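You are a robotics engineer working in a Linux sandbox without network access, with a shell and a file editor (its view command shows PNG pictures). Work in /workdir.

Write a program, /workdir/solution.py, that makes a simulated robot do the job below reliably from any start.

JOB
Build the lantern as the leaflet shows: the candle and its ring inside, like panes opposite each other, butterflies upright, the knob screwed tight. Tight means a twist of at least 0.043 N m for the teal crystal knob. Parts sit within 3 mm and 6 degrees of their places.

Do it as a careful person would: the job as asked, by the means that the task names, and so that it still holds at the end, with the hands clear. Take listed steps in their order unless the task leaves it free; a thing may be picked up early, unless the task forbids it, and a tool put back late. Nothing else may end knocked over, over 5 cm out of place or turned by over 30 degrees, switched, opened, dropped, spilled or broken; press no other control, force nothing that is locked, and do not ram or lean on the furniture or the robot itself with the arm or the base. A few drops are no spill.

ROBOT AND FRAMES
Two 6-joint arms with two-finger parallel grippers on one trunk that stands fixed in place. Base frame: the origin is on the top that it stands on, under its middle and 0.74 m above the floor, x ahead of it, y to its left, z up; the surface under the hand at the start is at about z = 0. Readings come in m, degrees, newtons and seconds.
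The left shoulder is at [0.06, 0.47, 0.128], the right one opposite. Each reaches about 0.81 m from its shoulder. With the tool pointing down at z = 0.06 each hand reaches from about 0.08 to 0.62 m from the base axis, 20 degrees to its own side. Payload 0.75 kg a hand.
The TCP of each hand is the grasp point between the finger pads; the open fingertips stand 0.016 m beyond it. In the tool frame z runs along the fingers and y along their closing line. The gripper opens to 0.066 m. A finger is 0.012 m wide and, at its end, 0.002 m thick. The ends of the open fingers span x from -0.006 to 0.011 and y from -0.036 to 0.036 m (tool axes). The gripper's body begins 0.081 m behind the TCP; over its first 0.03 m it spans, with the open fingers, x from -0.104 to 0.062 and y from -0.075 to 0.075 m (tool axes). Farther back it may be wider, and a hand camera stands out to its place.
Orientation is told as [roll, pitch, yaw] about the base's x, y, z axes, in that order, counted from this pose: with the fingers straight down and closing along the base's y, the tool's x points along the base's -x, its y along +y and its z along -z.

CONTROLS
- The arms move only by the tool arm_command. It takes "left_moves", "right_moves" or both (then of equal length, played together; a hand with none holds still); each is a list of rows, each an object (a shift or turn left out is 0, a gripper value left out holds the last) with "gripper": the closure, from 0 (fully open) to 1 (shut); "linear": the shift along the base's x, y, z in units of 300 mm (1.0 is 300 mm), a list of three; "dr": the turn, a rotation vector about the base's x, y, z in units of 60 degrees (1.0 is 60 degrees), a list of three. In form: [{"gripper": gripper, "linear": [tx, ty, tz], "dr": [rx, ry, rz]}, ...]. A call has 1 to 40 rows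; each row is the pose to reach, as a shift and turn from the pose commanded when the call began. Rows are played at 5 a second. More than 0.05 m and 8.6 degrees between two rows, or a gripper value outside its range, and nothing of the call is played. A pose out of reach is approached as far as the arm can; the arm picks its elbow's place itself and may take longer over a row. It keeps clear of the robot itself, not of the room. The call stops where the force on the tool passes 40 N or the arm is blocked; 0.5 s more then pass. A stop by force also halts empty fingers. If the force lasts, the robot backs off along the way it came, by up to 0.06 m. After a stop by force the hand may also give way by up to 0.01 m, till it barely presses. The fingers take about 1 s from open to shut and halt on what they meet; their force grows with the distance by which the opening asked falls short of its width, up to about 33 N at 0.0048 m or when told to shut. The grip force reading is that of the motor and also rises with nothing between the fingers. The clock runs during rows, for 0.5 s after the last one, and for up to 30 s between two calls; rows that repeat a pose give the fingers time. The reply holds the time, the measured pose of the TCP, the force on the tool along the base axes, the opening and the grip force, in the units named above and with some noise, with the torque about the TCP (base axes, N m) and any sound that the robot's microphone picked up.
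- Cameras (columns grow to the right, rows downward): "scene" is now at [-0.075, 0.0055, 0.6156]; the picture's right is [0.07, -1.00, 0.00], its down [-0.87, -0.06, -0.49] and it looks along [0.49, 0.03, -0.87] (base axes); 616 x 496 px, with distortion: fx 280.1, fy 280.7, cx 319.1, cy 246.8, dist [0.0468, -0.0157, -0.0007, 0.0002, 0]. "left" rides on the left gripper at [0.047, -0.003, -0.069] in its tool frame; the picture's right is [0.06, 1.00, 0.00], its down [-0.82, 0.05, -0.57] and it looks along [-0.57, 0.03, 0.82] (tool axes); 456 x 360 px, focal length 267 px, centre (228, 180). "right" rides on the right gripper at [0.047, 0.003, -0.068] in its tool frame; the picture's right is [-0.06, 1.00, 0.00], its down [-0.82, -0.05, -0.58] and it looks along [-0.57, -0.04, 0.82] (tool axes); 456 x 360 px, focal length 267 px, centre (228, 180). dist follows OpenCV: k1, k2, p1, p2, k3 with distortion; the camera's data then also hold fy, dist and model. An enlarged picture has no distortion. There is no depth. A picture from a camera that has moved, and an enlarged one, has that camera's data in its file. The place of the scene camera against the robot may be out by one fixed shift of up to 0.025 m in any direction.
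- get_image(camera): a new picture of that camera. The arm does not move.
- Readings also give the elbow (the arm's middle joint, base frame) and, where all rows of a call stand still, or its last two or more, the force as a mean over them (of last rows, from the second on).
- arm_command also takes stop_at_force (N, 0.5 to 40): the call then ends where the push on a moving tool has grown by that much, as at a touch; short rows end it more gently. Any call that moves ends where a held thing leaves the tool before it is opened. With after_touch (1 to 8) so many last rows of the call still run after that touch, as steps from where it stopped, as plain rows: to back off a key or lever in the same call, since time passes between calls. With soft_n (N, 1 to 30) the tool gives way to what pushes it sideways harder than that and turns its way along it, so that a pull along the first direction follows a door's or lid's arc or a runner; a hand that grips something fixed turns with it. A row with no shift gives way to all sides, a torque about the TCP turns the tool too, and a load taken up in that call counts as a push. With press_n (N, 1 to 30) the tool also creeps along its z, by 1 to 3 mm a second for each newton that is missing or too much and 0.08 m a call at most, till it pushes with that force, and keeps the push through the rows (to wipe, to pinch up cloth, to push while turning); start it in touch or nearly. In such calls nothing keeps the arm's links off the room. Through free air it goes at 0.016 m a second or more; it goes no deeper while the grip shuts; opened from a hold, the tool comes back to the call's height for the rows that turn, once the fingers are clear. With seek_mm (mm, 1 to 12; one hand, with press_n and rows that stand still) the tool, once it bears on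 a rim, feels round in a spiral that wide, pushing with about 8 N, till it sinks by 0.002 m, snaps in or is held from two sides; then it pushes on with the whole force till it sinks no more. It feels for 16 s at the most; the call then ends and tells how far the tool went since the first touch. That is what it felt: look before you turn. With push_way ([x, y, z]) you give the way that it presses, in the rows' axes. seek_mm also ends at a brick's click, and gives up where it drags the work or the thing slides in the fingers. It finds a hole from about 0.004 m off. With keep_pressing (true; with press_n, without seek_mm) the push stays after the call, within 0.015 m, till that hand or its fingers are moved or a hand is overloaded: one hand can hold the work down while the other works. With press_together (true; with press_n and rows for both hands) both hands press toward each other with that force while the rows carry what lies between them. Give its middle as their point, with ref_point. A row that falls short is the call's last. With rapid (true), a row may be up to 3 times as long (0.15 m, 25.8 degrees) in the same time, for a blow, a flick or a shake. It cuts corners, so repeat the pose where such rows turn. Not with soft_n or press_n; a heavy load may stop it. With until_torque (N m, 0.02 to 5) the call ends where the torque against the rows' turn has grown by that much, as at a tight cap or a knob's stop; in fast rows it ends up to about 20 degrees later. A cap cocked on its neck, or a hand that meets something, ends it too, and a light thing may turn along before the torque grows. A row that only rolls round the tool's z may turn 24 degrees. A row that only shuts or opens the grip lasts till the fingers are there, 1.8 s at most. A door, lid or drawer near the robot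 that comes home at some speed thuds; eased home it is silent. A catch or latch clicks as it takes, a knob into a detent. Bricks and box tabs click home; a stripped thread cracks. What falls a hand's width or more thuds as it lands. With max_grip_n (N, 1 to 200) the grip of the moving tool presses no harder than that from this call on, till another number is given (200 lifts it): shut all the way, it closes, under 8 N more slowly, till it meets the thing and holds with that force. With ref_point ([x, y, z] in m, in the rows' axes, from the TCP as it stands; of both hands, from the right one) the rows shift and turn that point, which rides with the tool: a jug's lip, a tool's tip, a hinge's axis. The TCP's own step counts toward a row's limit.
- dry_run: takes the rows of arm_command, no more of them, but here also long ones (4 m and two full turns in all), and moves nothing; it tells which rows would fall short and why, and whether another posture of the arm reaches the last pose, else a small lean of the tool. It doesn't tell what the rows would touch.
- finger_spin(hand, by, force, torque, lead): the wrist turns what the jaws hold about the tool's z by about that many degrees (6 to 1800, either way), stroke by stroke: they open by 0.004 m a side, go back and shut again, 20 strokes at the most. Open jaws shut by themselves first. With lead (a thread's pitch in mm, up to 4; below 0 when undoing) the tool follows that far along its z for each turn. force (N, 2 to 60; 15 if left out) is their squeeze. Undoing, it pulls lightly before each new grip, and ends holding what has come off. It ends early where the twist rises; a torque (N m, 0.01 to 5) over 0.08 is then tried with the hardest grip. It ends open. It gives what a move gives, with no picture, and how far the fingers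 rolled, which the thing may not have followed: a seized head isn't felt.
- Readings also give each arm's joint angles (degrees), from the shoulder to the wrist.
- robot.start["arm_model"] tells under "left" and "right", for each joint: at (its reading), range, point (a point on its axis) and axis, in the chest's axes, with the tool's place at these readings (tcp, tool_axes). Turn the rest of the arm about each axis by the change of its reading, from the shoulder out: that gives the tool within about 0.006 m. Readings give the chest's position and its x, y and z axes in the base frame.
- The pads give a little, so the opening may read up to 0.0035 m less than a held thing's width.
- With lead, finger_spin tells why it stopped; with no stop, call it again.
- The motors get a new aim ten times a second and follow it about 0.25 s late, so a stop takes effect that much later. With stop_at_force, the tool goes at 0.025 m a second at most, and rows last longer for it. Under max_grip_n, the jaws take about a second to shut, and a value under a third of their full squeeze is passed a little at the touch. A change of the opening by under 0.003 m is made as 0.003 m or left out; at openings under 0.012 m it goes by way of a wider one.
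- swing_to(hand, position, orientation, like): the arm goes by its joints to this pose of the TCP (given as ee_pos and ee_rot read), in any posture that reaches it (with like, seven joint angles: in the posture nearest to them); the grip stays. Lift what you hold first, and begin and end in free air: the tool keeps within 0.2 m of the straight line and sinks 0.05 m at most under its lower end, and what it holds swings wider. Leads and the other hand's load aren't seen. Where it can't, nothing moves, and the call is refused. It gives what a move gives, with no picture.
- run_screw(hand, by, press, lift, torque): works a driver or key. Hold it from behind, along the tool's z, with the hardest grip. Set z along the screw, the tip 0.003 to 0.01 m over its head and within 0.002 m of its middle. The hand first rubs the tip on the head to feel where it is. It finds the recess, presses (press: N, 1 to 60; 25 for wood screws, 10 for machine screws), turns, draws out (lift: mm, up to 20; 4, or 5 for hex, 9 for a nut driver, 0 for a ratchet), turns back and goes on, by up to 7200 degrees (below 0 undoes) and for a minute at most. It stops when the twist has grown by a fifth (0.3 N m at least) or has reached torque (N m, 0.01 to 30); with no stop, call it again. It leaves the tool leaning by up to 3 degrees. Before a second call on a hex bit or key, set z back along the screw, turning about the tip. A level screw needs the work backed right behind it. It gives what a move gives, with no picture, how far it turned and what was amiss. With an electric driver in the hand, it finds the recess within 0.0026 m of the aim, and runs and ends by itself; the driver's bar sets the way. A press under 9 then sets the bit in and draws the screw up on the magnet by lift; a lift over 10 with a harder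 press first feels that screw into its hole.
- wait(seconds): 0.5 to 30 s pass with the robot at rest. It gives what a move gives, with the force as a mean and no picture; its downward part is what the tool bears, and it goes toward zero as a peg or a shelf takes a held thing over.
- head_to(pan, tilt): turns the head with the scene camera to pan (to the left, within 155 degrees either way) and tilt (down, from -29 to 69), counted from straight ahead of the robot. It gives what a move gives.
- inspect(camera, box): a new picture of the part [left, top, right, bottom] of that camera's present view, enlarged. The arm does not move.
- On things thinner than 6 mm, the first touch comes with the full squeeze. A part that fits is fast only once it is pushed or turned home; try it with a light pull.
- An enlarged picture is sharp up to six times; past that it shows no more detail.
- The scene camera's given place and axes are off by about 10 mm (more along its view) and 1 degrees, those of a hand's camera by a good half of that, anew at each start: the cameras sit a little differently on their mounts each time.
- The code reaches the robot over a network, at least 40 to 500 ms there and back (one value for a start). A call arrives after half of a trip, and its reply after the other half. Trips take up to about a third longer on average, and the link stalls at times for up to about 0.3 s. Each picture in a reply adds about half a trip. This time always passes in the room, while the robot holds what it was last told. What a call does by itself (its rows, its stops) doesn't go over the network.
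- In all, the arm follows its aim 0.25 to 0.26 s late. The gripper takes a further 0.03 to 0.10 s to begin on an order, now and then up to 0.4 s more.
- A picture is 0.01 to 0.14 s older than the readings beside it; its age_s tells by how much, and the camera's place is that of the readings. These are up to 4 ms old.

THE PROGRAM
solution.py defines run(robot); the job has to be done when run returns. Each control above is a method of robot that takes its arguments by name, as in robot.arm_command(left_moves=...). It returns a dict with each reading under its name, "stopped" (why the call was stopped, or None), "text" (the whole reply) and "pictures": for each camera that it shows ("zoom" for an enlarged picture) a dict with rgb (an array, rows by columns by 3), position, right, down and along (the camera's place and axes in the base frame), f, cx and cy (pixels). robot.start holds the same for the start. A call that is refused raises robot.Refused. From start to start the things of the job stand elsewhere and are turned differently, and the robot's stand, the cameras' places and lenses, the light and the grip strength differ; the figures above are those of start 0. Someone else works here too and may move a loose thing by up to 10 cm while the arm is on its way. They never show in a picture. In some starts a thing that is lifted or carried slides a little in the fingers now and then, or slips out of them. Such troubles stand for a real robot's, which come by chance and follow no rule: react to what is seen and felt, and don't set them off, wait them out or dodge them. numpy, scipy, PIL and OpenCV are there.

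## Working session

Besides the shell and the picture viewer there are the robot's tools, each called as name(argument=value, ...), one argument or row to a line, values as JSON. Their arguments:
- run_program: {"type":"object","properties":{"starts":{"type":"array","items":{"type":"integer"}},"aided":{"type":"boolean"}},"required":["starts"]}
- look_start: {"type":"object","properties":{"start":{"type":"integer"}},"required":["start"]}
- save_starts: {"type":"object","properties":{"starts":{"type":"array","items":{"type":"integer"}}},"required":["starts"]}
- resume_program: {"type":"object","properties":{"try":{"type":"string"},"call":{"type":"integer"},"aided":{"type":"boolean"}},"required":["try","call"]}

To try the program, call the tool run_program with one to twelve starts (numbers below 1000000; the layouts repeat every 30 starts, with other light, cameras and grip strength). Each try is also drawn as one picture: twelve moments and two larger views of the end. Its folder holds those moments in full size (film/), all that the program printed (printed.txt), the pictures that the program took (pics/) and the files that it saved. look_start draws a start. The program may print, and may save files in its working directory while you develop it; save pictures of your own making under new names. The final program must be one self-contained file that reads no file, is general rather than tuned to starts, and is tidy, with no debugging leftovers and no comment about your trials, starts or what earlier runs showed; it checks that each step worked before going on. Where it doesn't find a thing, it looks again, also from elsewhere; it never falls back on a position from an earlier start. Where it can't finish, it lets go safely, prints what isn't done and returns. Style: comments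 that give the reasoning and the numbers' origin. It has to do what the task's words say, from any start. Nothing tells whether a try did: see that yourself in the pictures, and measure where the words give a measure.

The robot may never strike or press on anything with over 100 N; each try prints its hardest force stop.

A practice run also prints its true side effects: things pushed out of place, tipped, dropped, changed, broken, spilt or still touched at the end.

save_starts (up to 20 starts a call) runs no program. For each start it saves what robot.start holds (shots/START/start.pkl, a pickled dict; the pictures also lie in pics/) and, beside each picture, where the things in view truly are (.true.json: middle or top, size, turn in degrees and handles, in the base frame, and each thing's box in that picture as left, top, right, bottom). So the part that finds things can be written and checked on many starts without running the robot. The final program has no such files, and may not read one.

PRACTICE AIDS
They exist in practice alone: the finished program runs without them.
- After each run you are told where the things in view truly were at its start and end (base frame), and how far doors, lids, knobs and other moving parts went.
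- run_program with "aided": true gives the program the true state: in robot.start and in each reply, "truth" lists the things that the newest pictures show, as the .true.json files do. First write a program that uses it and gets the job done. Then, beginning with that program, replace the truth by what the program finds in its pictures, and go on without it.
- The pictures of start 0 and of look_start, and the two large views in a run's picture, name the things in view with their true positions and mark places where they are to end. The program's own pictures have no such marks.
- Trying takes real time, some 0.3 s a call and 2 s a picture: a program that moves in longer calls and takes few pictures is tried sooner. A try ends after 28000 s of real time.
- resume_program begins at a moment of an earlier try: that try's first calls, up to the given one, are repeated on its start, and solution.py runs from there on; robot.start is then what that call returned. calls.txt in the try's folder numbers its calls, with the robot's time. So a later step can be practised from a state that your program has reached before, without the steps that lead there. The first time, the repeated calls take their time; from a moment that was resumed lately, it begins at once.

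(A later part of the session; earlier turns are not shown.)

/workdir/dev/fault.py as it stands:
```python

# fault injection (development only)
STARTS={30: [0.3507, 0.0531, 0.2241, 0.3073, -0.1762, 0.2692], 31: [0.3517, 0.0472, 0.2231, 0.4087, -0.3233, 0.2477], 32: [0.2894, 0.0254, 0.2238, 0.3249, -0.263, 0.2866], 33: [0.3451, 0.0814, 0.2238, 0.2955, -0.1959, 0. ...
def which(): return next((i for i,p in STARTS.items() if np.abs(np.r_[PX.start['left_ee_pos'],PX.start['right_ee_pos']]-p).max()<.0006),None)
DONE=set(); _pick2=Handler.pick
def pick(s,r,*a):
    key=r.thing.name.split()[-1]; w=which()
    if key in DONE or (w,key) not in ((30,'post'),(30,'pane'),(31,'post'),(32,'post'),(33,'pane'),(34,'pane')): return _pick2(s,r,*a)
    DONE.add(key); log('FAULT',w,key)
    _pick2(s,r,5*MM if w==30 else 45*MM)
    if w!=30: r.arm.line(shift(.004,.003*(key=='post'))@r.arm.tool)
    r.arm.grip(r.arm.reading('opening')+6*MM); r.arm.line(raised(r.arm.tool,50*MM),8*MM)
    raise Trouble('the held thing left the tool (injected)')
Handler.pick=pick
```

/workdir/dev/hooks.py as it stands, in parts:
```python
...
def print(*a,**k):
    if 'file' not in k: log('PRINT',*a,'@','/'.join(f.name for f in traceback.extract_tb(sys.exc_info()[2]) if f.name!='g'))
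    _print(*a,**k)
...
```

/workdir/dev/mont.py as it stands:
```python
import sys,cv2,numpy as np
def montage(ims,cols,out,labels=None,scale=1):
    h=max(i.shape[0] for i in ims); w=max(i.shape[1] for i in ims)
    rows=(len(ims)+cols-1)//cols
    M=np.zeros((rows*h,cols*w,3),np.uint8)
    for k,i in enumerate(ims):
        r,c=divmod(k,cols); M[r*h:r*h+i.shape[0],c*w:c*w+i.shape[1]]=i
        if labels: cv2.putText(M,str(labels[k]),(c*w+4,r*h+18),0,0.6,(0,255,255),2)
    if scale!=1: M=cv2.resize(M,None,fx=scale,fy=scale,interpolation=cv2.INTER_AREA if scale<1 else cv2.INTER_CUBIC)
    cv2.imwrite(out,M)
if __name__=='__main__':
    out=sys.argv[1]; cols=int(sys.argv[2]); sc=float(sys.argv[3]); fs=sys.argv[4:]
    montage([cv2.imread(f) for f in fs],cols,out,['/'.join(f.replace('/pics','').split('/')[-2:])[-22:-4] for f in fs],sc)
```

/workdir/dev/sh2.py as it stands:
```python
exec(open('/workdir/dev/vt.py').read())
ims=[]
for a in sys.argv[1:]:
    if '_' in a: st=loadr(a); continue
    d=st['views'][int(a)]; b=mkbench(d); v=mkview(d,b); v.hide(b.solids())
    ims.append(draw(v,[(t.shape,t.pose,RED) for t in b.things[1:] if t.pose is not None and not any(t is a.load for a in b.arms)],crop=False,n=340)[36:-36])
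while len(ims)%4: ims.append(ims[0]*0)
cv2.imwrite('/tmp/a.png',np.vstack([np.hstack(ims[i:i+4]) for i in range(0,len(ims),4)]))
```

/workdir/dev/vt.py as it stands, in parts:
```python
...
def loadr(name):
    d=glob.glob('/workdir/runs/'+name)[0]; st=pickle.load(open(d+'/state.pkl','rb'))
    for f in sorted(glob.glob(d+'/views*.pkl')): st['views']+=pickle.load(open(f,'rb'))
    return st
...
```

run_program(
  starts=[27,5,30,31,33,100,101,102,103,104,105,106],
  aided=true,
)

```text
start 27: the program ran to its end; ended at 1364 s after 649 calls; force stops 0; side effects: none; picture: runs/039_start27/film.png
truly, at the start (base frame, m): lantern base middle [0.217, -0.019, 0.021], turned -77.0 degrees; cream votive candle middle [0.124, 0.215, 0.045], turned -21.0 degrees; gold candle ring middle [0.129, -0.219, 0.014], turned -61.0 degrees; lantern post middle [0.201, 0.09, 0.082], turned -90.0 degrees; butterfly pane middle [0.199, -0.19, 0.066], turned -90.0 degrees; lantern post middle [0.249, 0.09, 0.082], turned -90.0 degrees; teal pane middle [0.295, -0.19, 0.066], turned -90.0 degrees; lantern post middle [0.297, 0.09, 0.082], turned -90.0 degrees; butterfly pane middle [0.247, -0.19, 0.066], turned -90.0 degrees; lantern post middle [0.345, 0.09, 0.082], turned -90.0 degrees; teal pane middle [0.343, -0.19, 0.066], turned -90.0 degrees; lantern roof middle [0.285, 0.274, 0.033], turned 117.0 degrees; teal crystal knob middle [0.201, -0.332, 0.022], turned 93.0 degrees; leaflet middle [0.5, -0.02, 0.133], turned -89.0 degrees; post rack middle [0.273, 0.09, 0.019], turned -90.0 degrees; pane rack middle [0.273, -0.19, 0.02], turned -90.0 degrees
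truly, at the end (base frame, m): lantern base middle [0.262, -0.041, 0.021], turned -75.0 degrees; lantern post middle [0.208, -0.009, 0.079], turned -75.0 degrees; butterfly pane middle [0.219, -0.053, 0.08], turned -75.0 degrees; teal pane middle [0.25, 0.002, 0.08], turned -165.0 degrees; lantern post middle [0.231, -0.095, 0.079], turned -75.0 degrees; lantern post middle [0.294, 0.013, 0.079], turned -166.0 degrees; teal pane middle [0.273, -0.084, 0.08], turned -165.0 degrees; lantern roof middle [0.262, -0.041, 0.159], turned 15.0 degrees; teal crystal knob middle [0.262, -0.041, 0.191], turned -165.0 degrees; pane rack middle [0.272, -0.19, 0.02], turned -90.0 degrees; post rack middle [0.273, 0.091, 0.019], turned -89.0 degrees; green project board middle [0.223, -0.035, 0.004], turned -90.0 degrees; leaflet middle [0.5, -0.02, 0.133], turned -89.0 degrees
The lantern is built and its knob is tight.

start 5: the program ran to its end; ended at 1539 s after 687 calls; force stops 0; side effects: none; picture: runs/039_start5/film.png
truly, at the start (base frame, m): lantern base middle [0.346, -0.035, 0.021], turned -43.0 degrees; cream votive candle middle [0.145, 0.094, 0.045], turned 103.0 degrees; gold candle ring middle [0.12, -0.191, 0.014], turned 120.0 degrees; lantern post middle [0.251, 0.09, 0.082], turned -90.0 degrees; butterfly pane middle [0.249, -0.19, 0.066], turned -90.0 degrees; lantern post middle [0.299, 0.09, 0.082], turned -90.0 degrees; teal pane middle [0.345, -0.19, 0.066], turned -90.0 degrees; lantern post middle [0.347, 0.09, 0.082], turned -90.0 degrees; butterfly pane middle [0.297, -0.19, 0.066], turned -90.0 degrees; lantern post middle [0.395, 0.09, 0.082], turned -90.0 degrees; teal pane middle [0.393, -0.19, 0.066], turned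 -90.0 degrees; lantern roof middle [0.295, 0.237, 0.033], turned 71.0 degrees; teal crystal knob middle [0.226, -0.378, 0.013], turned -52.0 degrees; post rack middle [0.323, 0.09, 0.019], turned -90.0 degrees; leaflet middle [0.54, -0.035, 0.133], turned -90.0 degrees; green project board middle [0.273, -0.035, 0.004], turned -90.0 degrees
truly, at the end (base frame, m): lantern base middle [0.265, -0.041, 0.021], turned 13.0 degrees; lantern post middle [0.231, -0.094, 0.079], turned -77.0 degrees; lantern post middle [0.212, -0.008, 0.079], turned -167.0 degrees; teal pane middle [0.254, 0.002, 0.08], turned -167.0 degrees; lantern post middle [0.298, 0.012, 0.079], turned -167.0 degrees; butterfly pane middle [0.221, -0.051, 0.08], turned -77.0 degrees; lantern post middle [0.317, -0.075, 0.079], turned -78.0 degrees; teal pane middle [0.274, -0.084, 0.08], turned -167.0 degrees; lantern roof middle [0.264, -0.041, 0.159], turned 13.0 degrees; teal crystal knob middle [0.264, -0.041, 0.191], turned -30.0 degrees; pane rack middle [0.322, -0.191, 0.02], turned -90.0 degrees; post rack middle [0.321, 0.09, 0.019], turned -89.0 degrees; green project board middle [0.272, -0.035, 0.004], turned -90.0 degrees
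The lantern is built and its knob is tight.

start 30: the program ran to its end; ended at 1548 s after 751 calls; force stops 0; side effects: none; picture: runs/039_start30/film.png
truly, at the start (base frame, m): lantern base middle [0.418, -0.017, 0.021], turned 2.0 degrees; cream votive candle middle [0.205, 0.137, 0.045], turned -117.0 degrees; lantern post middle [0.301, 0.09, 0.082], turned -90.0 degrees; butterfly pane middle [0.299, -0.19, 0.066], turned -90.0 degrees; lantern post middle [0.349, 0.09, 0.082], turned -90.0 degrees; teal pane middle [0.395, -0.19, 0.066], turned -90.0 degrees; lantern post middle [0.397, 0.09, 0.082], turned -90.0 degrees; butterfly pane middle [0.347, -0.19, 0.066], turned -90.0 degrees; lantern post middle [0.445, 0.09, 0.082], turned -90.0 degrees; teal pane middle [0.443, -0.19, 0.066], turned -90.0 degrees; lantern roof middle [0.365, 0.233, 0.033], turned -126.0 degrees; teal crystal knob middle [0.338, -0.324, 0.022], turned -18.0 degrees; post rack middle [0.373, 0.09, 0.019], turned -90.0 degrees; green project board middle [0.323, -0.035, 0.004], turned -90.0 degrees; pane rack middle [0.373, -0.19, 0.02], turned -90.0 degrees; leaflet middle [0.594, -0.025, 0.133], turned -90.0 degrees
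truly, at the end (base frame, m): lantern base middle [0.269, -0.041, 0.021], turned 15.0 degrees; lantern post middle [0.301, 0.013, 0.079], turned -166.0 degrees; butterfly pane middle [0.226, -0.051, 0.08], turned -76.0 degrees; lantern post middle [0.323, -0.072, 0.079], turned -166.0 degrees; teal pane middle [0.258, 0.002, 0.08], turned -166.0 degrees; lantern post middle [0.216, -0.009, 0.079], turned -165.0 degrees; butterfly pane middle [0.312, -0.03, 0.08], turned -76.0 degrees; lantern post middle [0.238, -0.094, 0.079], turned -166.0 degrees; teal pane middle [0.279, -0.083, 0.08], turned -166.0 degrees; lantern roof middle [0.269, -0.041, 0.159], turned -75.0 degrees; teal crystal knob middle [0.269, -0.041, 0.191], turned -75.0 degrees; pane rack middle [0.369, -0.191, 0.02], turned -90.0 degrees; post rack middle [0.371, 0.089, 0.019], turned -90.0 degrees; green project board middle [0.322, -0.035, 0.004], turned -90.0 degrees
Trying again, as the right arm fell short of its aim.
Trying again, as the held thing left the tool (injected).
Trying again, as the held thing left the tool (injected).
Trying again, as the left arm stopped in row 7 (left hand): the held thing left the tool; the commanded pose is now the measured one.
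The lantern is built and its knob is tight.

start 31: the program ran to its end; ended at 931 s after 408 calls; force stops 0; side effects: none; picture: runs/039_start31/film.png
truly, at the start (base frame, m): lantern base middle [0.247, -0.047, 0.021], turned -43.0 degrees; cream votive candle middle [0.096, 0.1, 0.045], turned -79.0 degrees; gold candle ring middle [0.102, -0.108, 0.014], turned 4.0 degrees; lantern post middle [0.201, 0.09, 0.082], turned -90.0 degrees; butterfly pane middle [0.199, -0.19, 0.066], turned -90.0 degrees; lantern post middle [0.249, 0.09, 0.082], turned -90.0 degrees; teal pane middle [0.295, -0.19, 0.066], turned -90.0 degrees; lantern post middle [0.297, 0.09, 0.082], turned -90.0 degrees; butterfly pane middle [0.247, -0.19, 0.066], turned -90.0 degrees; lantern post middle [0.345, 0.09, 0.082], turned -90.0 degrees; teal pane middle [0.343, -0.19, 0.066], turned -90.0 degrees; lantern roof middle [0.247, 0.281, 0.033], turned -23.0 degrees; teal crystal knob middle [0.223, -0.278, 0.022], turned -45.0 degrees; leaflet middle [0.49, -0.035, 0.133], turned -90.0 degrees; post rack middle [0.273, 0.09, 0.019], turned -90.0 degrees; green project board middle [0.223, -0.035, 0.004], turned -90.0 degrees
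truly, at the end (base frame, m): lantern base middle [0.259, -0.042, 0.021], turned 11.0 degrees; cream votive candle middle [0.259, -0.042, 0.064], turned -102.0 degrees; gold candle ring middle [0.258, -0.041, 0.04], turned -13.0 degrees; lantern post middle [0.208, -0.007, 0.079], turned -169.0 degrees; butterfly pane middle [0.199, -0.19, 0.066], turned -90.0 degrees; lantern post middle [0.311, -0.078, 0.079], turned -170.0 degrees; teal pane middle [0.295, -0.19, 0.066], turned -90.0 degrees; lantern post middle [0.294, 0.009, 0.079], turned -170.0 degrees; butterfly pane middle [0.247, -0.19, 0.066], turned -90.0 degrees; lantern post middle [0.324, 0.092, 0.085], turned -90.0 degrees; teal pane middle [0.343, -0.19, 0.066], turned -90.0 degrees; lantern roof middle [0.247, 0.281, 0.033], turned -23.0 degrees; teal crystal knob middle [0.223, -0.278, 0.022], turned -45.0 degrees; pane rack middle [0.273, -0.19, 0.02], turned -90.0 degrees; post rack middle [0.272, 0.092, 0.019], turned -90.0 degrees; green project board middle [0.223, -0.035, 0.004], turned -90.0 degrees
Trying again, as the held thing left the tool (injected).
Trying again, as the post is nowhere to be seen.
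Trying again, as the left arm stopped in row 9 (left hand): the held thing left the tool; the commanded pose is now the measured one.
Trying again, as no arm can bring the post to its place.
Trying again, as no arm can bring the post to its place.
Trying again, as no arm can bring the post to its place.
Trying again, as no arm can bring the post to its place.
Trying again, as no arm can bring the post to its place.
Trying again, as no arm can bring the post to its place.
Trying again, as no arm can bring the post to its place.
Trying again, as no arm can bring the post to its place.
Giving up, as no arm can bring the post to its place. Not fitted: post, butterfly pane, butterfly pane, teal pane, teal pane, roof, knob. The knob is not tight.

start 33: the program ran to its end; ended at 1027 s after 444 calls; force stops 0; side effects: none; picture: runs/039_start33/film.png
truly, at the start (base frame, m): lantern base middle [0.253, -0.034, 0.021], turned -92.0 degrees; cream votive candle middle [0.165, 0.183, 0.045], turned 66.0 degrees; gold candle ring middle [0.101, -0.055, 0.014], turned 170.0 degrees; lantern post middle [0.201, 0.09, 0.082], turned -90.0 degrees; butterfly pane middle [0.199, -0.19, 0.066], turned -90.0 degrees; lantern post middle [0.249, 0.09, 0.082], turned -90.0 degrees; teal pane middle [0.295, -0.19, 0.066], turned -90.0 degrees; lantern post middle [0.297, 0.09, 0.082], turned -90.0 degrees; butterfly pane middle [0.247, -0.19, 0.066], turned -90.0 degrees; lantern post middle [0.345, 0.09, 0.082], turned -90.0 degrees; teal pane middle [0.343, -0.19, 0.066], turned -90.0 degrees; lantern roof middle [0.273, 0.207, 0.033], turned -90.0 degrees; teal crystal knob middle [0.079, -0.261, 0.022], turned 75.0 degrees; post rack middle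 [0.273, 0.09, 0.019], turned -90.0 degrees; leaflet middle [0.497, -0.023, 0.133], turned -90.0 degrees; pane rack middle [0.273, -0.19, 0.02], turned -90.0 degrees
truly, at the end (base frame, m): lantern base middle [0.27, -0.041, 0.021], turned -75.0 degrees; cream votive candle middle [0.27, -0.042, 0.064], turned 120.0 degrees; gold candle ring middle [0.27, -0.043, 0.04], turned -25.0 degrees; lantern post middle [0.216, -0.01, 0.079], turned -75.0 degrees; butterfly pane middle [0.145, -0.188, 0.024], turned -91.0 degrees; lantern post middle [0.323, -0.072, 0.079], turned -165.0 degrees; teal pane middle [0.295, -0.191, 0.066], turned -90.0 degrees; lantern post middle [0.239, -0.096, 0.079], turned -76.0 degrees; butterfly pane middle [0.228, -0.052, 0.08], turned -75.0 degrees; lantern post middle [0.301, 0.012, 0.079], turned -165.0 degrees; teal pane middle [0.343, -0.191, 0.066], turned -90.0 degrees; lantern roof middle [0.273, 0.207, 0.033], turned -90.0 degrees; teal crystal knob middle [0.079, -0.261, 0.022], turned 75.0 degrees; pane rack middle [0.273, -0.191, 0.02], turned -90.0 degrees; post rack middle [0.272, 0.09, 0.019], turned -90.0 degrees; green project board middle [0.223, -0.035, 0.004], turned -90.0 degrees
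Trying again, as the held thing left the tool (injected).
Trying again, as no arm can bring the butterfly pane to its place.
Trying again, as no arm can bring the butterfly pane to its place.
Trying again, as no arm can bring the butterfly pane to its place.
Trying again, as no arm can bring the butterfly pane to its place.
Trying again, as no arm can bring the butterfly pane to its place.
Trying again, as no arm can bring the butterfly pane to its place.
Trying again, as no arm can bring the butterfly pane to its place.
Trying again, as no arm can bring the butterfly pane to its place.
Giving up, as no arm can bring the butterfly pane to its place. Not fitted: butterfly pane, teal pane, teal pane, roof, knob. The knob is not tight.

start 100: the program ran to its end; ended at 1395 s after 729 calls; force stops 0; side effects: none; picture: runs/039_start100/film.png
truly, at the start (base frame, m): lantern base middle [0.311, -0.04, 0.021], turned 178.0 degrees; cream votive candle middle [0.11, 0.149, 0.019], turned 92.0 degrees; gold candle ring middle [0.223, -0.216, 0.014], turned 165.0 degrees; lantern post middle [0.301, 0.09, 0.082], turned -90.0 degrees; butterfly pane middle [0.299, -0.19, 0.066], turned -90.0 degrees; lantern post middle [0.349, 0.09, 0.082], turned -90.0 degrees; teal pane middle [0.395, -0.19, 0.066], turned -90.0 degrees; lantern post middle [0.397, 0.09, 0.082], turned -90.0 degrees; butterfly pane middle [0.347, -0.19, 0.066], turned -90.0 degrees; lantern post middle [0.445, 0.09, 0.082], turned -90.0 degrees; teal pane middle [0.443, -0.19, 0.066], turned -90.0 degrees; lantern roof middle [0.375, 0.277, 0.033], turned 73.0 degrees; teal crystal knob middle [0.337, -0.317, 0.022], turned 130.0 degrees; pane rack middle [0.373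, -0.19, 0.02], turned -90.0 degrees; post rack middle [0.373, 0.09, 0.019], turned -90.0 degrees; green project board middle [0.323, -0.035, 0.004], turned -90.0 degrees
truly, at the end (base frame, m): lantern base middle [0.27, -0.042, 0.021], turned -165.0 degrees; lantern post middle [0.323, -0.073, 0.079], turned -75.0 degrees; butterfly pane middle [0.226, -0.053, 0.08], turned -75.0 degrees; lantern post middle [0.301, 0.012, 0.079], turned -165.0 degrees; teal pane middle [0.258, 0.001, 0.08], turned -165.0 degrees; lantern post middle [0.216, -0.01, 0.079], turned -165.0 degrees; lantern post middle [0.238, -0.095, 0.079], turned -76.0 degrees; teal pane middle [0.28, -0.084, 0.08], turned -165.0 degrees; lantern roof middle [0.269, -0.042, 0.159], turned 105.0 degrees; teal crystal knob middle [0.269, -0.042, 0.191], turned -75.0 degrees; pane rack middle [0.372, -0.19, 0.02], turned -90.0 degrees; post rack middle [0.372, 0.09, 0.019], turned -90.0 degrees; green project board middle [0.323, -0.035, 0.004], turned -90.0 degrees
The lantern is built and its knob is tight.

start 101: the program ran to its end; ended at 1921 s after 759 calls; force stops 0; side effects: none; picture: runs/039_start101/film.png
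truly, at the start (base frame, m): lantern base middle [0.223, -0.035, 0.021], turned -90.0 degrees; cream votive candle middle [0.095, 0.172, 0.045], turned -179.0 degrees; gold candle ring middle [0.072, -0.255, 0.014], turned -54.0 degrees; lantern post middle [0.201, 0.09, 0.082], turned -90.0 degrees; butterfly pane middle [0.199, -0.19, 0.066], turned -90.0 degrees; lantern post middle [0.249, 0.09, 0.082], turned -90.0 degrees; teal pane middle [0.295, -0.19, 0.066], turned -90.0 degrees; lantern post middle [0.297, 0.09, 0.082], turned -90.0 degrees; butterfly pane middle [0.247, -0.19, 0.066], turned -90.0 degrees; lantern post middle [0.345, 0.09, 0.082], turned -90.0 degrees; teal pane middle [0.343, -0.19, 0.066], turned -90.0 degrees; lantern roof middle [0.258, 0.269, 0.033], turned -94.0 degrees; teal crystal knob middle [0.308, -0.3, 0.022], turned 106.0 degrees; post rack middle [0.273, 0.09, 0.019], turned -90.0 degrees; leaflet middle [0.49, -0.035, 0.133], turned -90.0 degrees; green project board middle [0.223, -0.035, 0.004], turned -90.0 degrees
truly, at the end (base frame, m): lantern base middle [0.266, -0.04, 0.021], turned -75.0 degrees; lantern post middle [0.235, -0.094, 0.079], turned -76.0 degrees; butterfly pane middle [0.223, -0.051, 0.08], turned -75.0 degrees; lantern post middle [0.212, -0.009, 0.079], turned -74.0 degrees; lantern post middle [0.297, 0.014, 0.079], turned -165.0 degrees; teal pane middle [0.277, -0.082, 0.08], turned -165.0 degrees; lantern roof middle [0.266, -0.039, 0.159], turned -75.0 degrees; teal crystal knob middle [0.266, -0.039, 0.191], turned -75.0 degrees; pane rack middle [0.273, -0.19, 0.02], turned -90.0 degrees; post rack middle [0.271, 0.093, 0.019], turned -91.0 degrees; green project board middle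 [0.223, -0.035, 0.004], turned -90.0 degrees; leaflet middle [0.49, -0.035, 0.133], turned -90.0 degrees
Trying again, as the left arm stopped in row 4 (left hand): the held thing left the tool; the commanded pose is now the measured one.
Trying again, as the base and its parts are not as they were.
Trying again, as there is no free place to look from.
Trying again, as there is no free place to look from.
Trying again, as there is no free place to look from.
The lantern is built and its knob is tight.

start 102: the program ran to its end; ended at 1573 s after 750 calls; force stops 0; side effects: none; picture: runs/039_start102/film.png
truly, at the start (base frame, m): lantern base middle [0.247, -0.047, 0.021], turned 103.0 degrees; cream votive candle middle [0.014, 0.174, 0.019], turned 85.0 degrees; gold candle ring middle [0.124, -0.235, 0.014], turned 86.0 degrees; lantern post middle [0.199, 0.101, 0.082], turned -90.0 degrees; butterfly pane middle [0.197, -0.179, 0.066], turned -90.0 degrees; lantern post middle [0.247, 0.101, 0.082], turned -90.0 degrees; teal pane middle [0.293, -0.179, 0.066], turned -90.0 degrees; lantern post middle [0.295, 0.101, 0.082], turned -90.0 degrees; butterfly pane middle [0.245, -0.179, 0.066], turned -90.0 degrees; lantern post middle [0.343, 0.101, 0.082], turned -90.0 degrees; teal pane middle [0.341, -0.179, 0.066], turned -90.0 degrees; lantern roof middle [0.239, 0.313, 0.032], turned -17.0 degrees; teal crystal knob middle [0.339, -0.298, 0.022], turned -84.0 degrees; leaflet middle [0.49, -0.035, 0.133], turned -90.0 degrees; post rack middle [0.271, 0.101, 0.019], turned -90.0 degrees; pane rack middle [0.271, -0.179, 0.02], turned -90.0 degrees
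truly, at the end (base frame, m): lantern base middle [0.266, -0.033, 0.021], turned 105.0 degrees; lantern post middle [0.212, -0.001, 0.079], turned -75.0 degrees; butterfly pane middle [0.223, -0.044, 0.08], turned -75.0 degrees; teal pane middle [0.254, 0.01, 0.08], turned -166.0 degrees; lantern post middle [0.234, -0.086, 0.079], turned -77.0 degrees; lantern post middle [0.298, 0.021, 0.079], turned -165.0 degrees; teal pane middle [0.276, -0.075, 0.08], turned -165.0 degrees; lantern roof middle [0.266, -0.032, 0.159], turned 15.0 degrees; teal crystal knob middle [0.266, -0.032, 0.191], turned -74.0 degrees; pane rack middle [0.269, -0.18, 0.02], turned -90.0 degrees; post rack middle [0.271, 0.103, 0.019], turned -90.0 degrees; leaflet middle [0.49, -0.035, 0.133], turned -90.0 degrees; green project board middle [0.221, -0.024, 0.004], turned -90.0 degrees
The lantern is built and its knob is tight.

start 103: the program ran to its end; ended at 1464 s after 659 calls; force stops 0; side effects: none; picture: runs/039_start103/film.png
truly, at the start (base frame, m): lantern base middle [0.46, -0.112, 0.021], turned -98.0 degrees; cream votive candle middle [0.104, -0.02, 0.037], turned 94.0 degrees; gold candle ring middle [0.223, -0.288, 0.014], turned 98.0 degrees; lantern post middle [0.351, 0.04, 0.082], turned -90.0 degrees; butterfly pane middle [0.349, -0.24, 0.066], turned -90.0 degrees; lantern post middle [0.399, 0.04, 0.082], turned -90.0 degrees; teal pane middle [0.445, -0.24, 0.066], turned -90.0 degrees; lantern post middle [0.447, 0.04, 0.082], turned -90.0 degrees; butterfly pane middle [0.397, -0.24, 0.066], turned -90.0 degrees; lantern post middle [0.495, 0.04, 0.082], turned -90.0 degrees; teal pane middle [0.493, -0.24, 0.066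], turned -90.0 degrees; lantern roof middle [0.39, 0.246, 0.032], turned 67.0 degrees; teal crystal knob middle [0.394, -0.396, 0.022], turned 65.0 degrees; post rack middle [0.423, 0.04, 0.019], turned -90.0 degrees; green project board middle [0.373, -0.085, 0.004], turned -90.0 degrees; pane rack middle [0.423, -0.24, 0.02], turned -90.0 degrees
truly, at the end (base frame, m): lantern base middle [0.305, -0.082, 0.021], turned 10.0 degrees; lantern post middle [0.341, -0.031, 0.079], turned -170.0 degrees; butterfly pane middle [0.261, -0.09, 0.08], turned -80.0 degrees; teal pane middle [0.297, -0.038, 0.08], turned -170.0 degrees; lantern post middle [0.254, -0.046, 0.079], turned -170.0 degrees; lantern post middle [0.269, -0.133, 0.079], turned -170.0 degrees; lantern roof middle [0.305, -0.082, 0.159], turned -80.0 degrees; teal crystal knob middle [0.305, -0.082, 0.191], turned -80.0 degrees; pane rack middle [0.417, -0.241, 0.02], turned -91.0 degrees; green project board middle [0.372, -0.085, 0.004], turned -90.0 degrees; post rack middle [0.421, 0.042, 0.019], turned -90.0 degrees
The lantern is built and its knob is tight.

start 104: the program ran to its end; ended at 1272 s after 631 calls; force stops 0; side effects: none; picture: runs/039_start104/film.png
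truly, at the start (base frame, m): lantern base middle [0.283, -0.01, 0.021], turned 84.0 degrees; cream votive candle middle [0.139, 0.172, 0.045], turned -116.0 degrees; gold candle ring middle [0.145, -0.071, 0.014], turned 81.0 degrees; lantern post middle [0.201, 0.09, 0.082], turned -90.0 degrees; butterfly pane middle [0.199, -0.19, 0.066], turned -90.0 degrees; lantern post middle [0.249, 0.09, 0.082], turned -90.0 degrees; teal pane middle [0.295, -0.19, 0.066], turned -90.0 degrees; butterfly pane middle [0.247, -0.19, 0.066], turned -90.0 degrees; lantern post middle [0.345, 0.09, 0.082], turned -90.0 degrees; teal pane middle [0.343, -0.19, 0.066], turned -90.0 degrees; lantern roof middle [0.259, 0.232, 0.033], turned 164.0 degrees; teal crystal knob middle [0.241, -0.348, 0.022], turned -168.0 degrees; post rack middle [0.273, 0.09, 0.019], turned -90.0 degrees; pane rack middle [0.273, -0.19, 0.02], turned -90.0 degrees; leaflet middle [0.495, -0.046, 0.133], turned -91.0 degrees; green project board middle [0.223, -0.035, 0.004], turned -90.0 degrees
truly, at the end (base frame, m): lantern base middle [0.272, -0.043, 0.021], turned 103.0 degrees; lantern post middle [0.219, -0.011, 0.079], turned -76.0 degrees; teal pane middle [0.261, 0.0, 0.08], turned -166.0 degrees; lantern post middle [0.239, -0.096, 0.079], turned -76.0 degrees; butterfly pane middle [0.229, -0.054, 0.08], turned -76.0 degrees; lantern post middle [0.305, 0.01, 0.079], turned -167.0 degrees; teal pane middle [0.283, -0.086, 0.08], turned -166.0 degrees; lantern roof middle [0.272, -0.043, 0.159], turned 104.0 degrees; teal crystal knob middle [0.272, -0.043, 0.191], turned -76.0 degrees; pane rack middle [0.273, -0.19, 0.02], turned -90.0 degrees; post rack middle [0.272, 0.093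, 0.019], turned -90.0 degrees; leaflet middle [0.495, -0.046, 0.133], turned -91.0 degrees; green project board middle [0.223, -0.035, 0.004], turned -90.0 degrees
Trying again, as the roof is not where it should be.
The lantern is built and its knob is tight.

start 105: the program ran to its end; ended at 1491 s after 655 calls; force stops 0; side effects: none; picture: runs/039_start105/film.png
truly, at the start (base frame, m): lantern base middle [0.272, -0.053, 0.021], turned 110.0 degrees; cream votive candle middle [0.13, 0.184, 0.045], turned 24.0 degrees; gold candle ring middle [0.119, -0.089, 0.014], turned 142.0 degrees; lantern post middle [0.201, 0.09, 0.082], turned -90.0 degrees; butterfly pane middle [0.199, -0.19, 0.066], turned -90.0 degrees; lantern post middle [0.249, 0.09, 0.082], turned -90.0 degrees; teal pane middle [0.295, -0.19, 0.066], turned -90.0 degrees; lantern post middle [0.297, 0.09, 0.082], turned -90.0 degrees; butterfly pane middle [0.247, -0.19, 0.066], turned -90.0 degrees; lantern post middle [0.345, 0.09, 0.082], turned -90.0 degrees; teal pane middle [0.343, -0.19, 0.066], turned -90.0 degrees; lantern roof middle [0.28, 0.266, 0.033], turned 73.0 degrees; teal crystal knob middle [0.266, -0.314, 0.022], turned 40.0 degrees; leaflet middle [0.495, -0.028, 0.133], turned -90.0 degrees; post rack middle [0.273, 0.09, 0.019], turned -90.0 degrees; pane rack middle [0.273, -0.19, 0.02], turned -90.0 degrees
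truly, at the end (base frame, m): lantern base middle [0.262, -0.039, 0.021], turned 105.0 degrees; lantern post middle [0.207, -0.008, 0.079], turned -75.0 degrees; teal pane middle [0.25, 0.003, 0.08], turned -165.0 degrees; lantern post middle [0.23, -0.093, 0.079], turned -75.0 degrees; butterfly pane middle [0.219, -0.052, 0.08], turned -75.0 degrees; lantern post middle [0.293, 0.015, 0.079], turned -164.0 degrees; teal pane middle [0.272, -0.082, 0.08], turned -165.0 degrees; lantern roof middle [0.261, -0.039, 0.159], turned 15.0 degrees; teal crystal knob middle [0.261, -0.039, 0.191], turned -74.0 degrees; pane rack middle [0.273, -0.191, 0.02], turned -90.0 degrees; post rack middle [0.273, 0.09, 0.019], turned -90.0 degrees; green project board middle [0.223, -0.035, 0.004], turned -90.0 degrees; leaflet middle [0.495, -0.028, 0.133], turned -90.0 degrees
The lantern is built and its knob is tight.

start 106: the program ran to its end; ended at 1616 s after 716 calls; force stops 0; side effects: none; picture: runs/039_start106/film.png
truly, at the start (base frame, m): lantern base middle [0.356, -0.03, 0.021], turned -133.0 degrees; cream votive candle middle [0.22, 0.116, 0.045], turned 149.0 degrees; gold candle ring middle [0.219, -0.016, 0.014], turned 75.0 degrees; lantern post middle [0.301, 0.09, 0.082], turned -90.0 degrees; butterfly pane middle [0.299, -0.19, 0.066], turned -90.0 degrees; lantern post middle [0.349, 0.09, 0.082], turned -90.0 degrees; teal pane middle [0.395, -0.19, 0.066], turned -90.0 degrees; lantern post middle [0.397, 0.09, 0.082], turned -90.0 degrees; butterfly pane middle [0.347, -0.19, 0.066], turned -90.0 degrees; lantern post middle [0.445, 0.09, 0.082], turned -90.0 degrees; teal pane middle [0.443, -0.19, 0.066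], turned -90.0 degrees; lantern roof middle [0.406, 0.267, 0.033], turned 62.0 degrees; teal crystal knob middle [0.461, -0.292, 0.022], turned -3.0 degrees; post rack middle [0.373, 0.09, 0.019], turned -90.0 degrees; green project board middle [0.323, -0.035, 0.004], turned -90.0 degrees; pane rack middle [0.373, -0.19, 0.02], turned -90.0 degrees
truly, at the end (base frame, m): lantern base middle [0.266, -0.04, 0.021], turned -79.0 degrees; lantern post middle [0.317, -0.074, 0.079], turned -80.0 degrees; butterfly pane middle [0.309, -0.031, 0.08], turned -78.0 degrees; lantern post middle [0.3, 0.012, 0.079], turned -169.0 degrees; teal pane middle [0.256, 0.004, 0.08], turned -169.0 degrees; lantern post middle [0.214, -0.005, 0.079], turned -167.0 degrees; butterfly pane middle [0.222, -0.049, 0.08], turned -79.0 degrees; lantern post middle [0.231, -0.091, 0.079], turned -79.0 degrees; teal pane middle [0.274, -0.083, 0.08], turned -168.0 degrees; lantern roof middle [0.265, -0.039, 0.159], turned 102.0 degrees; teal crystal knob middle [0.265, -0.039, 0.191], turned -79.0 degrees; pane rack middle [0.369, -0.19, 0.02], turned -90.0 degrees; post rack middle [0.371, 0.092, 0.019], turned -91.0 degrees; green project board middle [0.323, -0.035, 0.004], turned -90.0 degrees
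The lantern is built and its knob is tight.
```

```bash
cd /workdir; mkdir -p bak/c7c && cp src/*.py bak/c7c/; dev/L 039_start101 | grep -n "PRINT" | cut -c1-200; n=$(dev/L 039_start101 | grep -m1 PRINT | awk '{print $1}'); W=260 dev/L 039_start101 $((n-25)) $((n+130)) | grep -v "register v" | cut -c1-230; W=260 dev/L 039_start30 | grep -B3 "fell short"
```

```text
85:251 PRINT Trying again, as the left arm stopped in row 4 (left hand): the held thing left the tool; the commanded pose is n
172:453 PRINT Trying again, as the base and its parts are not as they were. @ persist/advance/insert/enter/watch/register
174:468 PRINT Trying again, as there is no free place to look from. @ persist/advance/search/overview/look_down/go_and_look
176:485 PRINT Trying again, as there is no free place to look from. @ persist/advance/search/overview/look_down/go_and_look
178:499 PRINT Trying again, as there is no free place to look from. @ persist/advance/search/overview/look_down/go_and_look
261:757 PRINT The lantern is built and its knob is tight. @
228 line_up True 0 0.4 4.3 | -0.1 0 0.2
233 lower -1 0.2 0.8 1.0 | -0.2 -0.1 0.3
234 gauge 0.75 -0.1 -0.7 0.4 | -0.4 -0.1 -0.2 TRUE(0.1 0.3 -1.1) t1
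234 seen_off [1.4 0.1 0.7]
234 enter post True
238 stands_at post True 0.59 -0.3 1.0 -0.9 | 0.3 -0.1 9.2
238 == post left cost 0.03 tilt 10 from (199.9 90.3 17.0) to (211.0 -8.3 14.3) q [-72 24 79 0 66 4]
240 eye_up v60 0.86 -0.1 -0.1 0.2 | -0.1 -0.1 0 TRUE(1.2 -0.5 -0.1) t0
242 eye_up v61 0.86 0 0.1 0.1 | 0 0 0 TRUE(1.2 -0.5 -0.2) t0
244 line_up True -0.2 0.3 3.4 | 0 0 0
247 picked 0.9 0.1 0 | 0 0 0 open 15.4
249 TEXT ['stopped in row 4 (left hand): the held thing left the tool; the commanded pose is now the measured one']
251 PRINT Trying again, as the left arm stopped in row 4 (left hand): the held thing left the tool; the commanded pose is now the measured one. @ persist/advance/insert/travel/travel/follow/move
255 stands_at post True 0.75 -0.5 1.9 -0.9 | 1.3 0.2 1.7
255 == post left cost 0.04 tilt 10 from (295.8 90.6 17.2) to (211.0 -8.3 14.3) q [-72 24 79 0 66 4]
258 eye_up v63 0.88 -1.3 2.1 0.3 | 0 0 -1.3 TRUE(1.5 -0.7 -0.4) t0
260 line_up True 0.3 0.8 3.6 | 0.4 0.4 0
263 picked 1.1 1.0 0.1 | -0.3 0 0.1 open 15.4
270 gauge 0.80 0.2 -0.3 -0.7 | 0.1 0.4 0 TRUE(-0.4 0.9 -1.2) t1
280 line_up True 0.1 -0.5 4.1 | 0 0 0
285 lower -1 -0.2 -1.8 -0.1 | 0 0.1 0.1
286 gauge 0.75 -0.5 1.1 0.4 | 0.7 0.2 -0.3 TRUE(0.1 0.3 -1.1) t1
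286 seen_off [0.3 1. 0.8]
286 enter post True
291 stands_at post True 0.76 -0.2 0 -0.2 | 0.5 -0.1 0
291 == post right cost 0.25 tilt 24 from (198.5 94.1 17.4) to (233.7 -93.4 14.3) q [ 57 4 110 22 50 -63]
293 eye_up v68 0.85 -0.5 0.5 -0.8 | 0.4 0.2 0.5 TRUE(0.9 -0.1 0.3) t0
295 line_up True -0.4 -1.6 2.6 | 0 0.4 0.4
298 picked -0.7 0 -0.6 | 0.4 0 0.3 open 15.4
303 gauge 0.78 -0.5 0.7 0 | -0.6 -0.2 -0.7 TRUE(-0.4 -0.4 -1.1) t0
315 line_up True -0.2 0.3 4.9 | 0.3 -0.1 0.3
320 lower -1 0.5 1.9 0.3 | 0.3 0.1 0.1
321 gauge 0.70 -0.6 1.1 -0.6 | 0.2 0.4 -0.2 TRUE(0.6 -1.6 -0.4) t1
321 seen_off [-0.4 3. 0.7]
321 enter post True
325 stands_at post True 0.66 -1.1 -0.3 -0.2 | -0.3 0.4 -5.4
325 == butterfly pane right cost 0.00 tilt 0 from (199.6 -189.4 14.0) to (222.4 -50.9 27.3) q [ 69 20 83 -1 76 -38]
327 eye_up v73 0.82 0.6 0.2 -0.3 | 0.5 -1.2 0.4 TRUE(1.0 -0.7 0.3) t0
329 eye_up v74 0.86 -0.1 0 0.8 | -0.1 -0.6 -0.4 TRUE(1.3 -0.7 -0.5) t0
331 line_up True -0.4 -0.7 4.3 | 0 0.1 0.1
334 picked -0.2 0.1 -0.2 | 0.1 -0.1 0 open 2.0
342 gauge 0.72 0.1 -0.9 0 | -1.4 -0.5 -0.7 TRUE(-0.2 -0.6 -1.9) t1
347 line_up True -0.2 -0.2 4.7 | 0.2 -0.1 0
352 lower 93 0.3 -0.5 91.7 | 0.2 -0.1 -0.3
353 gauge 0.80 -0.2 0 -0.3 | 0.1 0.1 0.2 TRUE(-0.7 0 -1.4) t0
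353 seen_off [91.4 0.5 0.3]
359 lower 5 0.3 0.5 4.5 | 0 0 -0.2
361 lower -1 0.8 1.1 1.5 | 0.2 -0.2 -0.2
363 press 0 0.5 0.1 | 0.1 0 0.3
363 enter butterfly pane True
368 stands_at butterfly pane True 0.82 0.2 -0.5 0.9 | -0.6 0.3 1.0
368 == butterfly pane right cost 0.19 tilt 10 from (247.9 -189.3 13.8) to (307.4 -28.2 27.1) q [ 58 26 73 6 72 -51]
370 eye_up v80 0.84 -0.1 -0.5 0.1 | -0.1 -0.3 0.2 TRUE(1.5 -0.2 -0.6) t0
372 line_up True 0.2 0 3.1 | 0 -0.1 0.1
375 picked 0.5 -0.7 0.4 | -0.2 -0.2 0.1 open 2.0
91 eye_up v37 0.84 -0.1 0.4 -0.3 | 0.1 0.1 0 TRUE(5.3 0.1 0.3) t0
93 line_up True 0.3 -1.7 2.8 | 0 -0.2 0.2
96 picked 0.1 0 2.0 | -0.4 -0.1 0.1 open 47.1
99 PRINT Trying again, as the right arm fell short of its aim. @ persist/advance/move_base/line/follow/move
```

```bash
cd /workdir && n=$(dev/L 039_start31 | grep -m1 FAULT | awk '{print $1}'); W=230 dev/L 039_start31 $n | grep "PRINT\|==\|confirm\|stands_at" | head -24; for r in runs/039_*; do echo "$(basename $r): $(grep 'enter .*False' $r/log.txt | awk '{printf "%s@%s ",$5,$1}') | $(grep -c 'line_up False' $r/log.txt) lineupF | $(grep 'TROUBLE' $r/log.txt | awk '{printf "%s@%s ",$4,$1}')"; done
```

```text
161 stands_at ring True 0.80 -1.0 -0.4 -0.9 | 0.3 0.2 -3.1
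161 == post left cost 0.06 tilt 17 from (349.1 93.1 17.0) to (299.4 11.3 14.2) q [-59 22 82 -10 60 21]
172 PRINT Trying again, as the held thing left the tool (injected). @ persist/advance/fetch/pick
183 stands_at post False 0.22 -0.9 0.7 5.0 | -0.4 0.3 0.2
192 stands_at post False 0.28 0.4 1.0 1.3 | 0.6 -0.4 -1.0
210 confirm post False v63
245 confirm post False v79
245 PRINT Trying again, as the post is nowhere to be seen. @ persist/advance/fetch/search
254 stands_at post False 0.17 0.2 1.4 2.6 | 0.2 -0.3 2.3
263 stands_at post False 0.28 0.1 1.7 1.5 | 1.1 -0.1 1.4
281 confirm post (396.8 9.4 8.0) t90.0 TRUE(-69.8 80.6 78.0) t17 v92
281 == post left cost 0.06 tilt 17 from (301.6 92.8 16.8) to (299.4 11.3 14.2) q [-59 22 82 -10 60 21]
310 stands_at post True 0.71 -0.1 -1.1 0.3 | 0 0.2 -10.7
310 == post left cost 0.49 tilt 24 from (250.5 92.7 17.2) to (316.0 -75.1 14.0) q [-61 35 61 -11 60 18]
350 stands_at post True 0.66 -0.4 0 -0.9 | 0 -0.3 15.6
350 == post left cost 0.02 tilt 10 from (202.3 92.6 18.1) to (213.0 -5.4 14.2) q [-70 22 80 -5 67 7]
359 PRINT Trying again, as the left arm stopped in row 9 (left hand): the held thing left the tool; the commanded pose is now the measured one. @ persist/advance/fetch/pick/pick/pick/line/follow/move
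369 stands_at post True 0.82 0.1 -0.2 0.6 | 0.2 0.2 1.0
369 == post left cost 0.05 tilt 17 from (204.4 94.9 17.1) to (213.0 -5.4 14.2) q [-70 18 88 -6 57 8]
406 stands_at post True 0.76 0 0.3 0.1 | 0.5 0.1 -0.9
406 PRINT Trying again, as no arm can bring the post to its place. @ persist/advance/fetch/lay_anew
406 PRINT Trying again, as no arm can bring the post to its place. @ persist/advance/fetch/lay_anew
406 PRINT Trying again, as no arm can bring the post to its place. @ persist/advance/fetch/lay_anew
406 PRINT Trying again, as no arm can bring the post to its place. @ persist/advance/fetch/lay_anew
039_start100: candle@137 butterfly@454  | 0 lineupF | 
039_start101:  | 0 lineupF | register@452 enter@452 
039_start102: post@246 post@261 post@393 roof@613  | 0 lineupF | 
039_start103: candle@132  | 0 lineupF | 
039_start104: ring@154  | 0 lineupF | eye_up@487 
039_start105: post@210  | 0 lineupF | 
039_start106: post@261 post@357  | 0 lineupF | 
039_start27:  | 0 lineupF | 
039_start30: post@257 post@374  | 0 lineupF | 
039_start31:  | 0 lineupF | 
039_start33: post@208 post@268  | 0 lineupF | 
039_start5: teal@512  | 0 lineupF | 
```

```bash
cd /workdir && dev/L 039_start101 415 560 | grep -v PRINT; python dev/sh2.py 039_start101 $(dev/L 039_start101 430 452 | grep -o "register v[0-9]*" | tail -1 | sed 's/.*v//' | awk '{for(i=0;i<8;i++) printf "%d ", $1+i}')
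```

```text
421 line_up True 0 -1.2 1.1 | 0 0.1 0.1
424 picked -0.9 0.1 1.2 | 0.2 -0.2 0.3 open 2.0
429 register v87 0.74 0.3 0.7 0.3 | -0.2 -0.1 0.3 az 95
431 register v88 0.74 0.4 0.7 0.5 | -0.1 -0.1 0.1 az 61
431 gauge 0.92 -1.0 -0.3 -1.4 | 0.2 -0.1 0.1 TRUE(0.2 0.6 -0.8) t5
437 line_up True 0 -0.5 3.2 | 0.1 0 0.3
442 lower 93 0.2 1.0 93.6 | 0.1 0 0.4
443 register v89 0.79 0 1.3 0 | -0.2 -0.1 0.2 az 95
443 gauge 0.82 0.7 -2.0 -0.4 | -0.2 0 0.4 TRUE(-0.6 2.3 -0.2) t0
443 seen_off [93.2 1.3 0.2]
449 lower 5 0.3 2.3 5.9 | 0.4 -0.1 0.3
451 lower -1 0.7 4.6 4.3 | 1.1 -0.2 0.3
452 register TROUBLE the base and its parts are not as they were
452 enter TROUBLE the base and its parts are not as they were
462 confirm base False v93
477 confirm base False v99
494 confirm base False v105
511 confirm base False v111
545 confirm base (264.6 -39.2 21.4) t0.2 TRUE(1.4 -0.8 -0.4) t0 v125
549 register v126 0.75 0.5 0.6 -0.6 | -0.1 -0.3 0.2 az 96
551 register v127 0.72 0.7 0.8 0.1 | -0.1 -0.1 -0.2 az 61
551 gauge 0.90 -1.3 0 0.4 | -0.3 1.3 0.5 TRUE(-0.5 1.4 -0.2) t5
```

View /tmp/a.png

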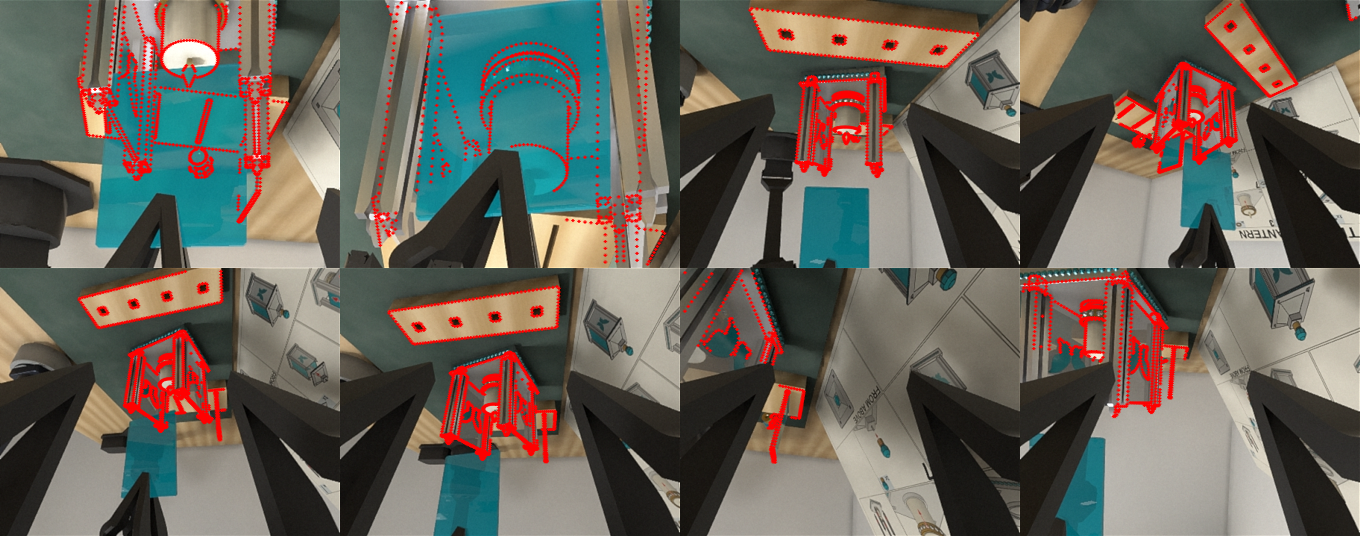

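```bash
cd /workdir && cat > /tmp/t.py <<'EOF'
exec(open('/workdir/dev/vt.py').read())
st=loadr('039_start30')
for n,name,k,r in st['calls'][95:99]:
    print(n,name,len(k.get('right_moves',[])),r.get('right_joint angles'),r.get('right_ee_pos'),{a:b for a,b in r.items() if 'reach' in a})
print(np.round([m['linear']+m['dr'] for m in st['calls'][96][2]['right_moves']][:4],3))
EOF
python /tmp/t.py; dev/L 039_start30 85 135 | grep -v eye_up; sed -n 96,98p runs/039_start30/calls.txt | cut -c1-300
```

```text
96 arm_command 4 [45.6, 36.7, 0.0, 73.4, 21.7, 53.3, -58.7] [0.4165, -0.0211, 0.0497] {}
97 arm_command 20 [61.1, 22.5, 0.0, 97.8, -9.9, 36.1, 21.0] [0.324, -0.0337, 0.0496] {'right hand out of reach, approached as far as the arm can': 'row 13 (row 13: the arm would meet the other arm; short by 0.009 m and 4.0 degrees)'}
98 swing_to 0 [61.1, 22.5, 0.0, 97.9, -9.9, 36.1, 21.0] [0.3239, -0.0337, 0.0494] {}
99 swing_to 0 [61.1, 22.5, 0.0, 97.9, -9.9, 36.1, 21.0] [0.3239, -0.0337, 0.0494] {}
[[-0.04 -0.01 -0.03 -0.    0.01 -0.06]
 [-0.06 -0.01 -0.03 -0.    0.01 -0.13]
 [-0.09 -0.01 -0.03  0.    0.02 -0.19]
 [-0.12 -0.02 -0.03  0.01  0.03 -0.25]]
85 confirm ring (159.5 -215.6 13.8) t0.1 TRUE(5.5 0.6 0.2) t0 v34
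89 confirm knob (331.4 -324.4 21.4) t90.0 TRUE(6.6 0.4 0.6) t90 v36
89 == base right cost 0.47 tilt 24 from (412.8 -17.4 8.0) to (265.0 -40.0 8.0) q [ 73 21 99 -26 47 72]
93 line_up True 0.3 -1.7 2.8 | 0 -0.2 0.2
96 picked 0.1 0 2.0 | -0.4 -0.1 0.1 open 47.1
99 PRINT Trying again, as the right arm fell short of its aim. @ persist/advance/move_base/line/follow/move
105 line_up True 0.6 -0.1 5.1 | -0.2 0.1 -0.1
112 lower -3 -0.4 1.1 0.5 | 0.2 -0.2 0.1
115 == base right cost 0.54 tilt 17 from (412.1 -13.0 7.8) to (265.0 -40.0 8.0) q [ 58 22 97 16 48 -57]
125 line_up True -0.2 -0.9 3.9 | 0.1 0 0.2
128 picked 1.4 0.1 1.9 | -0.2 -0.5 0.1 open 47.1
131 lower -3 -0.8 -1.4 -1.0 | -0.1 0.2 -0.1
134 == candle left cost 0.19 tilt 24 from (200.1 137.5 8.5) to (264.0 -41.1 27.4) q [-69 27 85 4 42 -14]
96 222.0 s arm_command
97 225.4 s arm_command
98 226.3 s swing_to
```

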